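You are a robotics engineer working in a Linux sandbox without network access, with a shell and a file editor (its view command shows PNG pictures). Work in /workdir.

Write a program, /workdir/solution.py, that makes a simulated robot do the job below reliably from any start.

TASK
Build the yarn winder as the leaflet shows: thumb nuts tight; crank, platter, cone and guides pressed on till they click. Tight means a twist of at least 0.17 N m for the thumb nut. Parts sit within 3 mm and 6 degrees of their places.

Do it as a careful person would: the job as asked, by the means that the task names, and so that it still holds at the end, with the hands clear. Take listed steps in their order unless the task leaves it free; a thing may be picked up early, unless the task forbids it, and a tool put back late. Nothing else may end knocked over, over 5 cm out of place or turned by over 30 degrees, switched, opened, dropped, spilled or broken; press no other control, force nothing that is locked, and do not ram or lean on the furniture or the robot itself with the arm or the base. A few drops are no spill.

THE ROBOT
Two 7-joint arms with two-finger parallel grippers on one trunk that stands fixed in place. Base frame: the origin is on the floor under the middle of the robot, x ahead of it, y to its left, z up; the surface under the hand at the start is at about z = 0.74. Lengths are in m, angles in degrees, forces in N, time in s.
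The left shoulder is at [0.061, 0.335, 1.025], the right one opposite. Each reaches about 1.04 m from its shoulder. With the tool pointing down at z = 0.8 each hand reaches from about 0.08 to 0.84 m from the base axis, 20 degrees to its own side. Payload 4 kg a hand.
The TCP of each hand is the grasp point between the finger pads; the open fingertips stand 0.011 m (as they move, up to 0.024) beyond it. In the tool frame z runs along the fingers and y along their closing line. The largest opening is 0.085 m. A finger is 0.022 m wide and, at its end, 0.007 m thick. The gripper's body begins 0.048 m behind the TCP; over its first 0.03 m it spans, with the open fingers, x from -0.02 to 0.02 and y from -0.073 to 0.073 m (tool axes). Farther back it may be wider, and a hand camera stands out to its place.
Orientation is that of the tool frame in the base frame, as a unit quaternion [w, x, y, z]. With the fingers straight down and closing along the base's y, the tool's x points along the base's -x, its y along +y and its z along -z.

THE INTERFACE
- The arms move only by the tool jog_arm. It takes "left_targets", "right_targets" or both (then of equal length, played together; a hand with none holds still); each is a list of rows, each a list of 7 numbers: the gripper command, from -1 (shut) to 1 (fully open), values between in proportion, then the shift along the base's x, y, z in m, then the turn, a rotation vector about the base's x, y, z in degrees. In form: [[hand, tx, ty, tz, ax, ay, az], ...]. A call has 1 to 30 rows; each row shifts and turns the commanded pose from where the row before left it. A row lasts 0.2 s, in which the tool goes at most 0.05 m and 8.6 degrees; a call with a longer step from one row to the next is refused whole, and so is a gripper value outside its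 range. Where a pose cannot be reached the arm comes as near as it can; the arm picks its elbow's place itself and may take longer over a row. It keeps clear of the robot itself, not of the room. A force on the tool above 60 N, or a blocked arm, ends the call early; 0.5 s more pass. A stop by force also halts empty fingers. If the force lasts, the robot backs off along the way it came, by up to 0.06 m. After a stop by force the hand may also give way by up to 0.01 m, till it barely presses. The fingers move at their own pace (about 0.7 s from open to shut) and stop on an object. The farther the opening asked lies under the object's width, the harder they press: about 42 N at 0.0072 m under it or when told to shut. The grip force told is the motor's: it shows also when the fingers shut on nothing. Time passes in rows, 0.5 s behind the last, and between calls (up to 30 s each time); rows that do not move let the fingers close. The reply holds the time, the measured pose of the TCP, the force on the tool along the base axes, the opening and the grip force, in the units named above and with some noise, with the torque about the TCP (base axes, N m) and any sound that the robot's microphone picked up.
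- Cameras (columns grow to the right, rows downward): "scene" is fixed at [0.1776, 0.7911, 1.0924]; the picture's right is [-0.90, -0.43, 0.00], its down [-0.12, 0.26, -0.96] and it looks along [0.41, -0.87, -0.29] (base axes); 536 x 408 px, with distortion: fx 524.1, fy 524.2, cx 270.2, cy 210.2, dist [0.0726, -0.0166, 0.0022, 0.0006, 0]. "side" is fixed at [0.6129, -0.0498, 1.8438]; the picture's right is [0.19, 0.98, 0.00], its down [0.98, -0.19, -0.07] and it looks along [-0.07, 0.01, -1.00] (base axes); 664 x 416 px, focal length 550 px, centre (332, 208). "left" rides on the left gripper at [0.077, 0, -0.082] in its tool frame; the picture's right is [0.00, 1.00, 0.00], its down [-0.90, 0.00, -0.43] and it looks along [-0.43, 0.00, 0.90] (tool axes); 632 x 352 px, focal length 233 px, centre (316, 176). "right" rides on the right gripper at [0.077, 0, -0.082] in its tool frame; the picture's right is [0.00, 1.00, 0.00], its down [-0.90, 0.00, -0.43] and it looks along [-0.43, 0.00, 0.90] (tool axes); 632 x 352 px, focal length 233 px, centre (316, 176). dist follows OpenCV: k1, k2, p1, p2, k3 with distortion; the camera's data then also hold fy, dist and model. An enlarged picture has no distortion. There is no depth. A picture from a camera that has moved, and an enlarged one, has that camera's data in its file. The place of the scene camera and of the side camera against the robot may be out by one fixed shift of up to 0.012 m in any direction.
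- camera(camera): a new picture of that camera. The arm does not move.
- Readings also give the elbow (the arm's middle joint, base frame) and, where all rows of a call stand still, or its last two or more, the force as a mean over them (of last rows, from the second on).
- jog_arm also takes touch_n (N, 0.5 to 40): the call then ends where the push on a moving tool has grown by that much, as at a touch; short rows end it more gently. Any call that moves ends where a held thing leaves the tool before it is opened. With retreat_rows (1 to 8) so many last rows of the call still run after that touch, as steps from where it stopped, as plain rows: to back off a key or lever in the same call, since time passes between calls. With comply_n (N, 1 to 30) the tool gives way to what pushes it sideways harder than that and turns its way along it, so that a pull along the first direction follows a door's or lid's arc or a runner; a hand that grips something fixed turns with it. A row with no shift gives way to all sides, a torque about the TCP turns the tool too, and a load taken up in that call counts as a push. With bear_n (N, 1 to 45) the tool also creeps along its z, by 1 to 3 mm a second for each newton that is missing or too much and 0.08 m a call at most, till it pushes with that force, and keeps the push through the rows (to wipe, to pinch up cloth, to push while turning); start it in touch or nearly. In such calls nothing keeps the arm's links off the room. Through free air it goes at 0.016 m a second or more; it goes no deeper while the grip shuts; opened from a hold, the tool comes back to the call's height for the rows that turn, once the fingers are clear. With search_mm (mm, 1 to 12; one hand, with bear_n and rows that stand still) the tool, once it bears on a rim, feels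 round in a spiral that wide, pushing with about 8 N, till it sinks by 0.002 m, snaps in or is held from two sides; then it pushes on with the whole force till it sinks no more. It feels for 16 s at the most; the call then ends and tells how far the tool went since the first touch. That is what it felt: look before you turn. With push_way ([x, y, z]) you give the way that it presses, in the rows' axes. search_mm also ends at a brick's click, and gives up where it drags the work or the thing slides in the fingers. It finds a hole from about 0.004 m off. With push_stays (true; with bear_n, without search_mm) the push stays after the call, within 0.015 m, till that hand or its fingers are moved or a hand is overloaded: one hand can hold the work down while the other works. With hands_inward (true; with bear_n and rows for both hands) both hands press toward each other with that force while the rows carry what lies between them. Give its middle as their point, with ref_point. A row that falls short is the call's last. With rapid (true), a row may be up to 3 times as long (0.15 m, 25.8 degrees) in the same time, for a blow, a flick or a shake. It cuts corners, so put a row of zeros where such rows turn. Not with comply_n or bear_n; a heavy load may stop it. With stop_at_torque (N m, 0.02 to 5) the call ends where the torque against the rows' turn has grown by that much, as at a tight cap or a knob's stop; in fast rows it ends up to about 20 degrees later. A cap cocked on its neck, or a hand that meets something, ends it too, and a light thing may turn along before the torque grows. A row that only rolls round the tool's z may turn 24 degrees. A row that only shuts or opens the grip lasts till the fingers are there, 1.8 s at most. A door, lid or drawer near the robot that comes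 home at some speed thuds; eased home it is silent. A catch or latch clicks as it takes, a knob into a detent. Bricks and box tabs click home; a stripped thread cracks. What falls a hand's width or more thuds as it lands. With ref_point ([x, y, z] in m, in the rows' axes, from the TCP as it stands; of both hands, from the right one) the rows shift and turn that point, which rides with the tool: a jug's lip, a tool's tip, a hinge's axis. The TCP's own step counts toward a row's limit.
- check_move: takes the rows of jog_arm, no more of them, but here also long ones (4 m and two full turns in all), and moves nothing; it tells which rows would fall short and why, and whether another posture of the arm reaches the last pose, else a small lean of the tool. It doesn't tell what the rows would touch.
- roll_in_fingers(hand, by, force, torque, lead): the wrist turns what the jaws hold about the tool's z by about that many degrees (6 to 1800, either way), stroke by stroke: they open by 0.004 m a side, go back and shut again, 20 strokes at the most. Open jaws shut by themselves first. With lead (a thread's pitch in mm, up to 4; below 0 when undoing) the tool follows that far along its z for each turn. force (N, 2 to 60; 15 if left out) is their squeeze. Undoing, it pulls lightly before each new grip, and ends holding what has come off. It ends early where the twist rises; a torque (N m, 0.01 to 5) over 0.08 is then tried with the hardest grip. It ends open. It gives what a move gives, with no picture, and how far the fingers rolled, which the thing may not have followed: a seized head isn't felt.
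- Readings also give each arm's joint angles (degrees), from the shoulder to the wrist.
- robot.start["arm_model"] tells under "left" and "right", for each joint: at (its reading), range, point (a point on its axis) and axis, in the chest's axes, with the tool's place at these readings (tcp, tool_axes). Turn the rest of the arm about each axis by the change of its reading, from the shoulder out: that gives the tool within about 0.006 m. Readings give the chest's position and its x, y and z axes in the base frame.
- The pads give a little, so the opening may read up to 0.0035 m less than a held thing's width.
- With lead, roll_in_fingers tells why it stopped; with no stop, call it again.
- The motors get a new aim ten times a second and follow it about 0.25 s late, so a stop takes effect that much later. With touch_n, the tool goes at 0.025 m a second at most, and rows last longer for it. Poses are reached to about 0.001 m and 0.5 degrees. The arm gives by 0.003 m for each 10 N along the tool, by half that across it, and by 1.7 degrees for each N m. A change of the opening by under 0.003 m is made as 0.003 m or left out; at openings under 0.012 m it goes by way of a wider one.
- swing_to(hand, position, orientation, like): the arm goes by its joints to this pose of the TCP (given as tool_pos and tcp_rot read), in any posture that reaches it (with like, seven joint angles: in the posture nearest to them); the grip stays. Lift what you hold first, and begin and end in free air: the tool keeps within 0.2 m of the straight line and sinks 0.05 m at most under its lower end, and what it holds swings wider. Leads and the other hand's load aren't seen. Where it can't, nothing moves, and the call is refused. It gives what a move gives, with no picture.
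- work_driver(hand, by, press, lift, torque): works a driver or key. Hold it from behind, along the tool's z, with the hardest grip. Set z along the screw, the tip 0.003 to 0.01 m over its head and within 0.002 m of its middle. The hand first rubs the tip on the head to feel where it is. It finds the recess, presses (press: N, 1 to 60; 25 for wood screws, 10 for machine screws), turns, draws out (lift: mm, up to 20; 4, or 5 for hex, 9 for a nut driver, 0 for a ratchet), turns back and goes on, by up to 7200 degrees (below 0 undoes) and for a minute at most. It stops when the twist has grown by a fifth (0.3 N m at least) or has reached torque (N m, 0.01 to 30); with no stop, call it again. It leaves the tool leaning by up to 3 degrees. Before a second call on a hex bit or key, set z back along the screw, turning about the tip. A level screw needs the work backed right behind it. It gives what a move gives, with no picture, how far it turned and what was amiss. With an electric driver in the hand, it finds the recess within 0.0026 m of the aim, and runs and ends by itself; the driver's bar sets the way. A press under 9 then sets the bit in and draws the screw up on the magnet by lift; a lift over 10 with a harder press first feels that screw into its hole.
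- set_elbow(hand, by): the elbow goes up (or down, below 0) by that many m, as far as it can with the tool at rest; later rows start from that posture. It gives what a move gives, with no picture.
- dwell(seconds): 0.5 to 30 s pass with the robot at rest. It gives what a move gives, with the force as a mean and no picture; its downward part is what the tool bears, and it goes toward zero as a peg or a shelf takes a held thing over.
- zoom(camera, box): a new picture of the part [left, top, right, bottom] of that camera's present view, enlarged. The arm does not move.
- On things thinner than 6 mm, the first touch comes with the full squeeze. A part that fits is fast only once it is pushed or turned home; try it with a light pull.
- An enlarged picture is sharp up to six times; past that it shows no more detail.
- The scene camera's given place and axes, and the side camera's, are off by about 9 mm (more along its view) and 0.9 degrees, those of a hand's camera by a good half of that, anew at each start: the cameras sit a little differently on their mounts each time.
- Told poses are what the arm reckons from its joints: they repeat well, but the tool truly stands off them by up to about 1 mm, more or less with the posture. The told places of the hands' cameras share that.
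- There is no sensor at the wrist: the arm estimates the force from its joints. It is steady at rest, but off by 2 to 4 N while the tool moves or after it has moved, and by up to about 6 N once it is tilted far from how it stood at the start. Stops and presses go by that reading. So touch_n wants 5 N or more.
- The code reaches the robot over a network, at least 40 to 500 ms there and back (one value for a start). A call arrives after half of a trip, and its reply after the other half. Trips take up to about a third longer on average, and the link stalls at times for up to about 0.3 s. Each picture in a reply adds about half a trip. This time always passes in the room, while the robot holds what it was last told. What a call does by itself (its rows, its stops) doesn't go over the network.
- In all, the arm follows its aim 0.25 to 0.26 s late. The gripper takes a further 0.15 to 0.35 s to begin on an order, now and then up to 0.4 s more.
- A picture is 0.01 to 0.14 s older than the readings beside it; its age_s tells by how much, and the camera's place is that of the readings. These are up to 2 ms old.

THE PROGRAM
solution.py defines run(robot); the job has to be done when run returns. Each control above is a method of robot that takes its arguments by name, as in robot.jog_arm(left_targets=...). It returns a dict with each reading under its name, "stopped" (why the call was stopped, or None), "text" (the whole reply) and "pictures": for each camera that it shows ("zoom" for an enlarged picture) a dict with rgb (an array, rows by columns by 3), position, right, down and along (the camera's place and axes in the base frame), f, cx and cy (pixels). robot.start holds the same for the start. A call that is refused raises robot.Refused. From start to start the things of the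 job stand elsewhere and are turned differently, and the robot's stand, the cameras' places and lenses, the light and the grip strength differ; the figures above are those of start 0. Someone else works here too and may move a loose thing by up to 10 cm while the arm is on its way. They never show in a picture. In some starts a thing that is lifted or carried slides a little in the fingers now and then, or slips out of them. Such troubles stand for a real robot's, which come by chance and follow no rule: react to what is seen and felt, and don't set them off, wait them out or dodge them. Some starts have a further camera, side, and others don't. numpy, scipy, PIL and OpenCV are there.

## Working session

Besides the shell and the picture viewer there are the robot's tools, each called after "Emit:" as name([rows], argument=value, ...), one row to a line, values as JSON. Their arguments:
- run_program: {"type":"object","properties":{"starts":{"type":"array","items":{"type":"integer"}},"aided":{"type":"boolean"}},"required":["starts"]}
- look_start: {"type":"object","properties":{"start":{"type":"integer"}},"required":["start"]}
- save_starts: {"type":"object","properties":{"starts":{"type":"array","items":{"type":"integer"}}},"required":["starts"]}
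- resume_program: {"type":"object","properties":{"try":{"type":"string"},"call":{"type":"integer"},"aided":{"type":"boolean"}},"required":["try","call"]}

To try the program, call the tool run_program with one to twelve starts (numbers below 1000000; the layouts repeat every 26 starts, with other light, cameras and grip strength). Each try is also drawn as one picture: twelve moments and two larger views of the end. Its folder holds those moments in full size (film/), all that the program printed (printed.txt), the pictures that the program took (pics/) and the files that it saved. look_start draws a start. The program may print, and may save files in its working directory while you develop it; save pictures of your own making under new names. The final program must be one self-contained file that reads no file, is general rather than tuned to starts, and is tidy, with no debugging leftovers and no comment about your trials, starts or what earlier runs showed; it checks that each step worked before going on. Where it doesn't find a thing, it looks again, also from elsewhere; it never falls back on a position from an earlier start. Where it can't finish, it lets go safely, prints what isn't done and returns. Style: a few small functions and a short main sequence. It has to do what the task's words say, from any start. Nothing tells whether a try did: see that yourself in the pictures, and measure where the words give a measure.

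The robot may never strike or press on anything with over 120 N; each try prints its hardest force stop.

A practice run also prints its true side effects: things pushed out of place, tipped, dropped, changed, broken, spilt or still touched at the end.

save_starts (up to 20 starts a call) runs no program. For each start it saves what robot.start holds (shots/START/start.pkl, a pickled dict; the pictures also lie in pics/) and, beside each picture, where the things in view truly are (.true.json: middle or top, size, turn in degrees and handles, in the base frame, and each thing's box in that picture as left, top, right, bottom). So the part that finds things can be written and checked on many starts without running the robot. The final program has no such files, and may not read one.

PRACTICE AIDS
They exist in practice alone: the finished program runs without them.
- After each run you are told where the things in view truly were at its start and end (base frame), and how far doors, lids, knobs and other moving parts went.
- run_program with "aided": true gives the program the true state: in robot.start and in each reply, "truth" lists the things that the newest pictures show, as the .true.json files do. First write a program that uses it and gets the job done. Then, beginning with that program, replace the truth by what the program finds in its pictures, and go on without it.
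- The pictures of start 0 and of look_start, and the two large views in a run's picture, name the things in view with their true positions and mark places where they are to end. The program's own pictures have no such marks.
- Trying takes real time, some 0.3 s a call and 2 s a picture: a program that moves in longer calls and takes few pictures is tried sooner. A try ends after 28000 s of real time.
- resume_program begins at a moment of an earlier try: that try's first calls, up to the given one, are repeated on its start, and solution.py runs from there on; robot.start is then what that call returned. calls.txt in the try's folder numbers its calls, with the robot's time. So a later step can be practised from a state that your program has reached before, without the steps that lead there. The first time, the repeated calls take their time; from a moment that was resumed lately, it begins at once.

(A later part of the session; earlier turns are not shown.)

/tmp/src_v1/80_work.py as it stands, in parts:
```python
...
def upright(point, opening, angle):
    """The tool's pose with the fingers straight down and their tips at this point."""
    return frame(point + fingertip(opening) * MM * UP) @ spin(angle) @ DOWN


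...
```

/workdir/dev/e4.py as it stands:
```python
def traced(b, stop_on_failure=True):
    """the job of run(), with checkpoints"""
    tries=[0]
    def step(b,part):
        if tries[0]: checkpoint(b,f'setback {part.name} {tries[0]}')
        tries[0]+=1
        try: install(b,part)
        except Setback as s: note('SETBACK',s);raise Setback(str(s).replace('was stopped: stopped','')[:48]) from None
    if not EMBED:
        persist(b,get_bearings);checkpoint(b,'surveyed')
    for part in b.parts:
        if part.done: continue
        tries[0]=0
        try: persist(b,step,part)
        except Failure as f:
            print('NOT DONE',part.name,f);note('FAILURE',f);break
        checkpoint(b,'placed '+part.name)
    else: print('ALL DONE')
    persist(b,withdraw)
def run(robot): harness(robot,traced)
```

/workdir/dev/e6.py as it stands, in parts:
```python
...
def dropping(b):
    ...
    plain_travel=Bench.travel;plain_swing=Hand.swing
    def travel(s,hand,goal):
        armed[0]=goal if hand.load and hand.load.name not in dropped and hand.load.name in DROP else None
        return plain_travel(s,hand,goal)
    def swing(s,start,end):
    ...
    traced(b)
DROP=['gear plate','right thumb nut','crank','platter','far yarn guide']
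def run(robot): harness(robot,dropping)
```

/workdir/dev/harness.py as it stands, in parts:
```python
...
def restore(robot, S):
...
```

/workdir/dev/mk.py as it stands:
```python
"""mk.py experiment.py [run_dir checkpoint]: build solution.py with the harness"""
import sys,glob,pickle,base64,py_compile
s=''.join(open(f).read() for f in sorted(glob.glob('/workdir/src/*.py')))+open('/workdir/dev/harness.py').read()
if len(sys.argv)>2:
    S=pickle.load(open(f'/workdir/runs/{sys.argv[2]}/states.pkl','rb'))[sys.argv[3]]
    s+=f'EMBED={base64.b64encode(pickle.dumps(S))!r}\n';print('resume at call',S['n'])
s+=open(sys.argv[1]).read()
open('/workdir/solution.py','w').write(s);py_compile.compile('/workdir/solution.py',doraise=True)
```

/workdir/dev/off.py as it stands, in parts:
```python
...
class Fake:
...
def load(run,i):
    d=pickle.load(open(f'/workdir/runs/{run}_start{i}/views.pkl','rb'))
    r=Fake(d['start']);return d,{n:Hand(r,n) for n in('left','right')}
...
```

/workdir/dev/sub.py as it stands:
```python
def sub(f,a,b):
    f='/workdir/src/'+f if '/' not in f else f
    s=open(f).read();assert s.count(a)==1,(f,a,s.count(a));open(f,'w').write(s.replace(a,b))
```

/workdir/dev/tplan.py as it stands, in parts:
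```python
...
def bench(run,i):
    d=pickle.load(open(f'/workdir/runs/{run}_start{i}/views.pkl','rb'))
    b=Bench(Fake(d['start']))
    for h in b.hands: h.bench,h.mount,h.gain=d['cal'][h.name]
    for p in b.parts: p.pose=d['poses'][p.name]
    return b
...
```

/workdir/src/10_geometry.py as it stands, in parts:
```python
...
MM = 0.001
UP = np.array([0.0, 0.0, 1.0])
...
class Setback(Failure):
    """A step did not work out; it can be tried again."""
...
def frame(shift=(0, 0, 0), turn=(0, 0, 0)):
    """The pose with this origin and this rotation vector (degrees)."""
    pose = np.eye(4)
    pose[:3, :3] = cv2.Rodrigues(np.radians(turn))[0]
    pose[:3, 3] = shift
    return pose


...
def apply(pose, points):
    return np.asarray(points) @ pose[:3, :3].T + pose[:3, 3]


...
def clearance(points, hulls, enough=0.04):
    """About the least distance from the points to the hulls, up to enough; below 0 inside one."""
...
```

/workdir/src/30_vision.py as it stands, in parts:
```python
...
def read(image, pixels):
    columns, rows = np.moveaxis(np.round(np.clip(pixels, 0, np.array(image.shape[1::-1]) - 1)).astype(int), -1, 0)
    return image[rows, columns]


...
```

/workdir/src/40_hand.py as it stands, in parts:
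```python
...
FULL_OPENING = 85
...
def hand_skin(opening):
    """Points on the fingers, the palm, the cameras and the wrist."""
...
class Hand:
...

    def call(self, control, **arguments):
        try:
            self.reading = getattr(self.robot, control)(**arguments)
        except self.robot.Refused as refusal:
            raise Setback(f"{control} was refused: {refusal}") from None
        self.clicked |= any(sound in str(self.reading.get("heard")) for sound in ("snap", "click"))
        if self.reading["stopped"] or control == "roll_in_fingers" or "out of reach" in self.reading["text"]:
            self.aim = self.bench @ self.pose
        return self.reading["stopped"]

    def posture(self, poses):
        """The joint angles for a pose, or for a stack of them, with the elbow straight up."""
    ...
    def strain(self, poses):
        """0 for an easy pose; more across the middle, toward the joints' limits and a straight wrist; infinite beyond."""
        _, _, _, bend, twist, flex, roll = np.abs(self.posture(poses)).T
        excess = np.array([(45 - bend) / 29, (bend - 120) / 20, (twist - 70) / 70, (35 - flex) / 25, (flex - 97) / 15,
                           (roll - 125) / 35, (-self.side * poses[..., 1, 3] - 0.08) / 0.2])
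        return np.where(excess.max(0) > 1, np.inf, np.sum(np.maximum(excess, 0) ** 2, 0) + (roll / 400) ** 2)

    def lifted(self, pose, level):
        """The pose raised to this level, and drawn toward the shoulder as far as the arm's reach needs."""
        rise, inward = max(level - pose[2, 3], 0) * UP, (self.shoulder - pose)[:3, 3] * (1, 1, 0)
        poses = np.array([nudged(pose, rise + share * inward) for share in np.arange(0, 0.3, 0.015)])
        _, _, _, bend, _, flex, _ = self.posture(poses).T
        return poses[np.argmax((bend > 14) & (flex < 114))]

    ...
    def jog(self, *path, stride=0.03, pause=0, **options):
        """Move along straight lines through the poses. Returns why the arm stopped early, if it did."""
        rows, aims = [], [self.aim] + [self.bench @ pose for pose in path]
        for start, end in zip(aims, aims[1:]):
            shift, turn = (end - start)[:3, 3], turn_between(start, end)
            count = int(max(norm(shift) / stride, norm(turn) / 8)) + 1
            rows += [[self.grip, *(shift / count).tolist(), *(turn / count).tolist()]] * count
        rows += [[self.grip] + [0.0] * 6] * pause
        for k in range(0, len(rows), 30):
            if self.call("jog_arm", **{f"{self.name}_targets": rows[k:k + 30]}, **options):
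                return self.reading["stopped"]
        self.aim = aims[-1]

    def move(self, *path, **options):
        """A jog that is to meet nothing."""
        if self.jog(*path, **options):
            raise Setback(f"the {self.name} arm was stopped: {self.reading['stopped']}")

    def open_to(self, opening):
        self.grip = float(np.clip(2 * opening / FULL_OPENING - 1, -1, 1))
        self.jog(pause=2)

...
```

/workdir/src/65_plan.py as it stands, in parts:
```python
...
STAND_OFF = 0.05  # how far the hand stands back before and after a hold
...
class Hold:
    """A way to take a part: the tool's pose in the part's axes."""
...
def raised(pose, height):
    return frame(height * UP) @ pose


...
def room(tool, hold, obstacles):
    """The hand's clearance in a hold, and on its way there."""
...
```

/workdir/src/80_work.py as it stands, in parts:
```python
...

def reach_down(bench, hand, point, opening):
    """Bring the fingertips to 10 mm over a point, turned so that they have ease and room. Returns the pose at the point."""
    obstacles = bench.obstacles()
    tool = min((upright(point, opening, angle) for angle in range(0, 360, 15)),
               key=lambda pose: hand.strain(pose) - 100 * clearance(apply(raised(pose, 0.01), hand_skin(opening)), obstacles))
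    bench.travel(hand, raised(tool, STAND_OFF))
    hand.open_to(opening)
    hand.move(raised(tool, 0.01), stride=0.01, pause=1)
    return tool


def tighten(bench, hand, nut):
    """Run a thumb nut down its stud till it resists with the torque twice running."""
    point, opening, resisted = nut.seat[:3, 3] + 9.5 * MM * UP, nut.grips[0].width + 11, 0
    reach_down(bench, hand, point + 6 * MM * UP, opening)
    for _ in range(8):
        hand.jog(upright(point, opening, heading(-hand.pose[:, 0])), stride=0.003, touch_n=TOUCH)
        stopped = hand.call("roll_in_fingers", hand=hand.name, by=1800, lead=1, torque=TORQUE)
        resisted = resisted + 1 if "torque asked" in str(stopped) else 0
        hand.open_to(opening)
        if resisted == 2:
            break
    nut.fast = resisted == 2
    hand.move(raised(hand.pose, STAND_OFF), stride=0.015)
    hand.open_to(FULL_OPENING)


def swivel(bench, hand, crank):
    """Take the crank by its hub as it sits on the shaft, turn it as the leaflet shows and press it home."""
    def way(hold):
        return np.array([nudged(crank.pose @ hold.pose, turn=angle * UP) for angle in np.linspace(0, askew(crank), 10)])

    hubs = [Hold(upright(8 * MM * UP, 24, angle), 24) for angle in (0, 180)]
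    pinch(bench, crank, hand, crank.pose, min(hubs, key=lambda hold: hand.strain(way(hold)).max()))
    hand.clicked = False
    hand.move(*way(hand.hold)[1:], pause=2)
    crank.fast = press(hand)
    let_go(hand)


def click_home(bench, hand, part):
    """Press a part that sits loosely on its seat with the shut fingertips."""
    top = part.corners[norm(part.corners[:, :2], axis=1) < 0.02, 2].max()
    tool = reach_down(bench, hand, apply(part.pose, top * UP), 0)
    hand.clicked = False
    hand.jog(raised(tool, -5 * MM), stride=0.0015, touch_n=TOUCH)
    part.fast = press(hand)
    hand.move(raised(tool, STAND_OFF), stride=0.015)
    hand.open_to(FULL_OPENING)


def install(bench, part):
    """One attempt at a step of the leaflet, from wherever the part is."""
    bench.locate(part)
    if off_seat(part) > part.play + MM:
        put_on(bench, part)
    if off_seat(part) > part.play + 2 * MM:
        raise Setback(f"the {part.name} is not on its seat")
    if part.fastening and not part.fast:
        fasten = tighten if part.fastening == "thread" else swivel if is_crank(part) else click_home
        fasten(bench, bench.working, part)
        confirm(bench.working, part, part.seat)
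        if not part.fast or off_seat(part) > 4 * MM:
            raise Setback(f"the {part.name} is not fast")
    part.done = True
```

Emit:
run_program(starts=[38,39,40,41,42,43])

```text
start 38: the program ran to its end; ended at 1325 s after 424 calls; force stops 0; side effects: none; picture: runs/022_start38/film.png
truly, at the start (base frame, m): large gear middle [0.523, -0.371, 0.775], turned -65.0 degrees; idler gear middle [0.665, 0.338, 0.76], turned 146.0 degrees; small gear middle [0.482, 0.271, 0.775], turned -170.0 degrees; gear plate middle [0.723, -0.098, 0.765], turned -90.0 degrees; thumb nut middle [0.593, 0.338, 0.757], turned -62.0 degrees; yarn guide middle [0.683, 0.285, 0.803], turned -90.0 degrees; thumb nut middle [0.615, -0.513, 0.757], turned 172.0 degrees; yarn guide middle [0.683, -0.465, 0.803], turned -90.0 degrees; crank middle [0.541, -0.485, 0.761], turned 148.0 degrees; platter middle [0.458, 0.087, 0.759], turned 101.0 degrees; winding cone middle [0.683, -0.305, 0.795], turned -90.0 degrees; winder base middle [0.588, -0.09, 0.779], turned -90.0 degrees; yarn winder board middle [0.623, -0.09, 0.753], turned -90.0 degrees; yarn winder leaflet middle [0.879, -0.081, 0.873], turned -89.0 degrees
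truly, at the end (base frame, m): large gear middle [0.589, -0.151, 0.793], turned -44.0 degrees; idler gear middle [0.589, -0.093, 0.778], turned 90.0 degrees; small gear middle [0.589, -0.054, 0.793], turned 180.0 degrees; gear plate middle [0.59, -0.109, 0.792], turned -90.0 degrees; thumb nut middle [0.589, -0.012, 0.802], turned -153.0 degrees; yarn guide middle [0.625, 0.031, 0.807], turned -167.0 degrees; thumb nut middle [0.589, -0.204, 0.802], turned -174.0 degrees; yarn guide middle [0.553, 0.032, 0.807], turned -47.0 degrees; crank middle [0.588, -0.172, 0.831], turned -91.0 degrees; platter middle [0.589, -0.054, 0.825], turned 101.0 degrees; winding cone middle [0.589, -0.054, 0.871], turned -64.0 degrees; pink tray middle [0.558, -0.645, 0.751], turned 0.0 degrees
The yarn winder is built.

start 39: the program ran to its end; ended at 1202 s after 431 calls; force stops 0; side effects: none; picture: runs/022_start39/film.png
truly, at the start (base frame, m): large gear middle [0.529, -0.467, 0.775], turned -180.0 degrees; idler gear middle [0.743, 0.321, 0.76], turned 168.0 degrees; small gear middle [0.57, 0.351, 0.775], turned 163.0 degrees; gear plate middle [0.723, -0.048, 0.765], turned -90.0 degrees; thumb nut middle [0.593, 0.27, 0.757], turned -4.0 degrees; yarn guide middle [0.683, 0.335, 0.803], turned -90.0 degrees; thumb nut middle [0.739, -0.33, 0.757], turned -36.0 degrees; yarn guide middle [0.683, -0.415, 0.803], turned -90.0 degrees; crank middle [0.522, -0.375, 0.761], turned 108.0 degrees; platter middle [0.536, 0.169, 0.769], turned -122.0 degrees; winding cone middle [0.656, -0.24, 0.768], turned -32.0 degrees; winder base middle [0.588, -0.04, 0.779], turned -90.0 degrees; yarn winder board middle [0.623, -0.04, 0.753], turned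 -90.0 degrees; pink tray middle [0.558, -0.595, 0.751], turned 0.0 degrees; yarn winder leaflet middle [0.874, -0.042, 0.873], turned -89.0 degrees
truly, at the end (base frame, m): large gear middle [0.589, -0.1, 0.793], turned -134.0 degrees; idler gear middle [0.589, -0.043, 0.778], turned 141.0 degrees; small gear middle [0.589, -0.003, 0.793], turned 120.0 degrees; gear plate middle [0.59, -0.059, 0.792], turned -90.0 degrees; thumb nut middle [0.589, 0.038, 0.802], turned -62.0 degrees; yarn guide middle [0.625, 0.082, 0.807], turned -109.0 degrees; thumb nut middle [0.589, -0.154, 0.802], turned -18.0 degrees; yarn guide middle [0.553, 0.082, 0.807], turned -31.0 degrees; crank middle [0.588, -0.122, 0.831], turned -91.0 degrees; platter middle [0.589, -0.003, 0.825], turned -140.0 degrees; winding cone middle [0.589, -0.003, 0.871], turned 160.0 degrees; pink tray middle [0.558, -0.595, 0.751], turned 0.0 degrees; pincushion middle [0.328, -0.8, 0.757], turned -90.0 degrees
The yarn winder is built.

start 40: the program ran to its end; ended at 1233 s after 480 calls; force stops 0; side effects: none; picture: runs/022_start40/film.png
truly, at the start (base frame, m): large gear middle [0.548, -0.43, 0.773], turned -46.0 degrees; idler gear middle [0.7, 0.22, 0.76], turned -177.0 degrees; small gear middle [0.476, 0.338, 0.775], turned -29.0 degrees; gear plate middle [0.723, 0.002, 0.765], turned -90.0 degrees; thumb nut middle [0.692, 0.476, 0.747], turned -150.0 degrees; yarn guide middle [0.683, 0.385, 0.803], turned -90.0 degrees; thumb nut middle [0.75, -0.294, 0.757], turned 23.0 degrees; yarn guide middle [0.683, -0.365, 0.803], turned -90.0 degrees; crank middle [0.572, -0.212, 0.761], turned 63.0 degrees; platter middle [0.563, 0.364, 0.769], turned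 119.0 degrees; winding cone middle [0.683, -0.205, 0.795], turned -90.0 degrees; winder base middle [0.588, 0.01, 0.779], turned -90.0 degrees; yarn winder board middle [0.623, 0.01, 0.753], turned -90.0 degrees; yarn winder leaflet middle [0.871, 0.091, 0.873], turned -90.0 degrees; pink tray middle [0.558, -0.545, 0.751], turned 0.0 degrees
truly, at the end (base frame, m): large gear middle [0.589, -0.05, 0.793], turned 67.0 degrees; idler gear middle [0.588, 0.008, 0.778], turned 160.0 degrees; small gear middle [0.588, 0.047, 0.793], turned -56.0 degrees; gear plate middle [0.589, -0.007, 0.792], turned -90.0 degrees; thumb nut middle [0.589, 0.088, 0.802], turned 47.0 degrees; yarn guide middle [0.625, 0.132, 0.807], turned -166.0 degrees; thumb nut middle [0.588, -0.104, 0.802], turned 28.0 degrees; yarn guide middle [0.553, 0.132, 0.807], turned -57.0 degrees; crank middle [0.589, -0.071, 0.831], turned -90.0 degrees; platter middle [0.588, 0.047, 0.825], turned 82.0 degrees; winding cone middle [0.588, 0.047, 0.871], turned -73.0 degrees; pink tray middle [0.558, -0.545, 0.751], turned 0.0 degrees; pincushion middle [0.328, -0.75, 0.757], turned -90.0 degrees
The yarn winder is built.

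start 41: the program ran to its end; ended at 1419 s after 510 calls; force stops 0; side effects: none; picture: runs/022_start41/film.png
truly, at the start (base frame, m): large gear middle [0.466, -0.127, 0.774], turned -87.0 degrees; idler gear middle [0.673, 0.41, 0.755], turned -123.0 degrees; small gear middle [0.492, 0.17, 0.775], turned -116.0 degrees; gear plate middle [0.723, -0.048, 0.765], turned -90.0 degrees; thumb nut middle [0.603, 0.351, 0.757], turned -103.0 degrees; yarn guide middle [0.683, 0.335, 0.803], turned -90.0 degrees; thumb nut middle [0.663, -0.319, 0.757], turned 77.0 degrees; yarn guide middle [0.683, -0.415, 0.803], turned -90.0 degrees; crank middle [0.451, -0.35, 0.753], turned -56.0 degrees; platter middle [0.566, 0.252, 0.769], turned 170.0 degrees; winding cone middle [0.704, -0.239, 0.768], turned 57.0 degrees; winder base middle [0.588, -0.04, 0.779], turned -90.0 degrees; yarn winder board middle [0.623, -0.04, 0.753], turned -90.0 degrees
truly, at the end (base frame, m): large gear middle [0.589, -0.1, 0.793], turned -138.0 degrees; idler gear middle [0.589, -0.042, 0.778], turned -142.0 degrees; small gear middle [0.589, -0.002, 0.793], turned 155.0 degrees; gear plate middle [0.589, -0.058, 0.792], turned -90.0 degrees; thumb nut middle [0.589, 0.038, 0.802], turned -175.0 degrees; yarn guide middle [0.625, 0.082, 0.807], turned -131.0 degrees; thumb nut middle [0.589, -0.154, 0.802], turned 80.0 degrees; yarn guide middle [0.553, 0.082, 0.807], turned -46.0 degrees; crank middle [0.588, -0.121, 0.831], turned -90.0 degrees; platter middle [0.589, -0.002, 0.825], turned 152.0 degrees; winding cone middle [0.589, -0.002, 0.871], turned 133.0 degrees; pink tray middle [0.558, -0.595, 0.751], turned 0.0 degrees; pincushion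 middle [0.328, -0.8, 0.757], turned -90.0 degrees
Setback: the left thumb nut is not where it should be.
The yarn winder is built.

start 42: the program ran to its end; ended at 1480 s after 549 calls; force stops 0; side effects: none; picture: runs/022_start42/film.png
truly, at the start (base frame, m): large gear middle [0.515, -0.188, 0.774], turned 118.0 degrees; idler gear middle [0.699, 0.489, 0.76], turned -157.0 degrees; small gear middle [0.572, 0.459, 0.775], turned 177.0 degrees; gear plate middle [0.773, 0.052, 0.765], turned -90.0 degrees; thumb nut middle [0.77, 0.377, 0.757], turned -47.0 degrees; yarn guide middle [0.733, 0.435, 0.803], turned -90.0 degrees; thumb nut middle [0.801, -0.285, 0.757], turned -146.0 degrees; yarn guide middle [0.733, -0.315, 0.803], turned -90.0 degrees; crank middle [0.618, -0.347, 0.761], turned 150.0 degrees; platter middle [0.542, 0.285, 0.769], turned -112.0 degrees; winding cone middle [0.712, -0.131, 0.768], turned -92.0 degrees; winder base middle [0.638, 0.06, 0.779], turned -90.0 degrees; yarn winder board middle [0.673, 0.06, 0.753], turned -90.0 degrees
truly, at the end (base frame, m): large gear middle [0.637, 0.0, 0.793], turned 19.0 degrees; idler gear middle [0.638, 0.058, 0.778], turned 180.0 degrees; small gear middle [0.638, 0.097, 0.793], turned 110.0 degrees; gear plate middle [0.637, 0.042, 0.792], turned -90.0 degrees; thumb nut middle [0.638, 0.138, 0.802], turned -92.0 degrees; yarn guide middle [0.674, 0.182, 0.807], turned -128.0 degrees; thumb nut middle [0.637, -0.054, 0.802], turned -120.0 degrees; yarn guide middle [0.602, 0.182, 0.807], turned -43.0 degrees; crank middle [0.639, -0.021, 0.831], turned -85.0 degrees; platter middle [0.638, 0.097, 0.825], turned -143.0 degrees; winding cone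 middle [0.638, 0.097, 0.871], turned -64.0 degrees; pincushion middle [0.378, -0.7, 0.757], turned -90.0 degrees; pink tray middle [0.608, -0.495, 0.751], turned 0.0 degrees
Setback: the left arm was stopped: stopped in row 5 (left hand): the held thing left the tool; the commanded pose is now the measured one.
Setback: the winding cone is not fast.
The yarn winder is built.

start 43: the program ran to its end; ended at 1198 s after 444 calls; force stops 0; side effects: none; picture: runs/022_start43/film.png
truly, at the start (base frame, m): large gear middle [0.461, -0.109, 0.773], turned 103.0 degrees; idler gear middle [0.779, 0.373, 0.758], turned 94.0 degrees; small gear middle [0.56, 0.309, 0.775], turned -90.0 degrees; gear plate middle [0.723, 0.052, 0.765], turned -90.0 degrees; thumb nut middle [0.602, 0.487, 0.757], turned -139.0 degrees; yarn guide middle [0.683, 0.435, 0.803], turned -90.0 degrees; thumb nut middle [0.768, -0.311, 0.757], turned 162.0 degrees; yarn guide middle [0.683, -0.315, 0.803], turned -90.0 degrees; crank middle [0.571, -0.361, 0.76], turned 154.0 degrees; platter middle [0.455, 0.276, 0.762], turned 12.0 degrees; winding cone middle [0.652, -0.155, 0.768], turned 174.0 degrees; winder base middle [0.588, 0.06, 0.779], turned -90.0 degrees; yarn winder board middle [0.623, 0.06, 0.753], turned -90.0 degrees; pink tray middle [0.558, -0.495, 0.751], turned 0.0 degrees; yarn winder leaflet middle [0.87, 0.06, 0.873], turned -90.0 degrees
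truly, at the end (base frame, m): large gear middle [0.588, -0.001, 0.793], turned -175.0 degrees; idler gear middle [0.588, 0.057, 0.778], turned 137.0 degrees; small gear middle [0.589, 0.097, 0.793], turned -120.0 degrees; gear plate middle [0.589, 0.042, 0.792], turned -90.0 degrees; thumb nut middle [0.589, 0.138, 0.802], turned 142.0 degrees; yarn guide middle [0.625, 0.181, 0.807], turned -139.0 degrees; thumb nut middle [0.588, -0.054, 0.802], turned 173.0 degrees; yarn guide middle [0.553, 0.182, 0.807], turned -9.0 degrees; crank middle [0.588, -0.022, 0.831], turned -91.0 degrees; platter middle [0.589, 0.097, 0.825], turned -3.0 degrees; winding cone middle [0.589, 0.097, 0.871], turned 54.0 degrees; pincushion middle [0.328, -0.7, 0.757], turned -90.0 degrees; pink tray middle [0.558, -0.495, 0.751], turned 0.0 degrees
The yarn winder is built.
```

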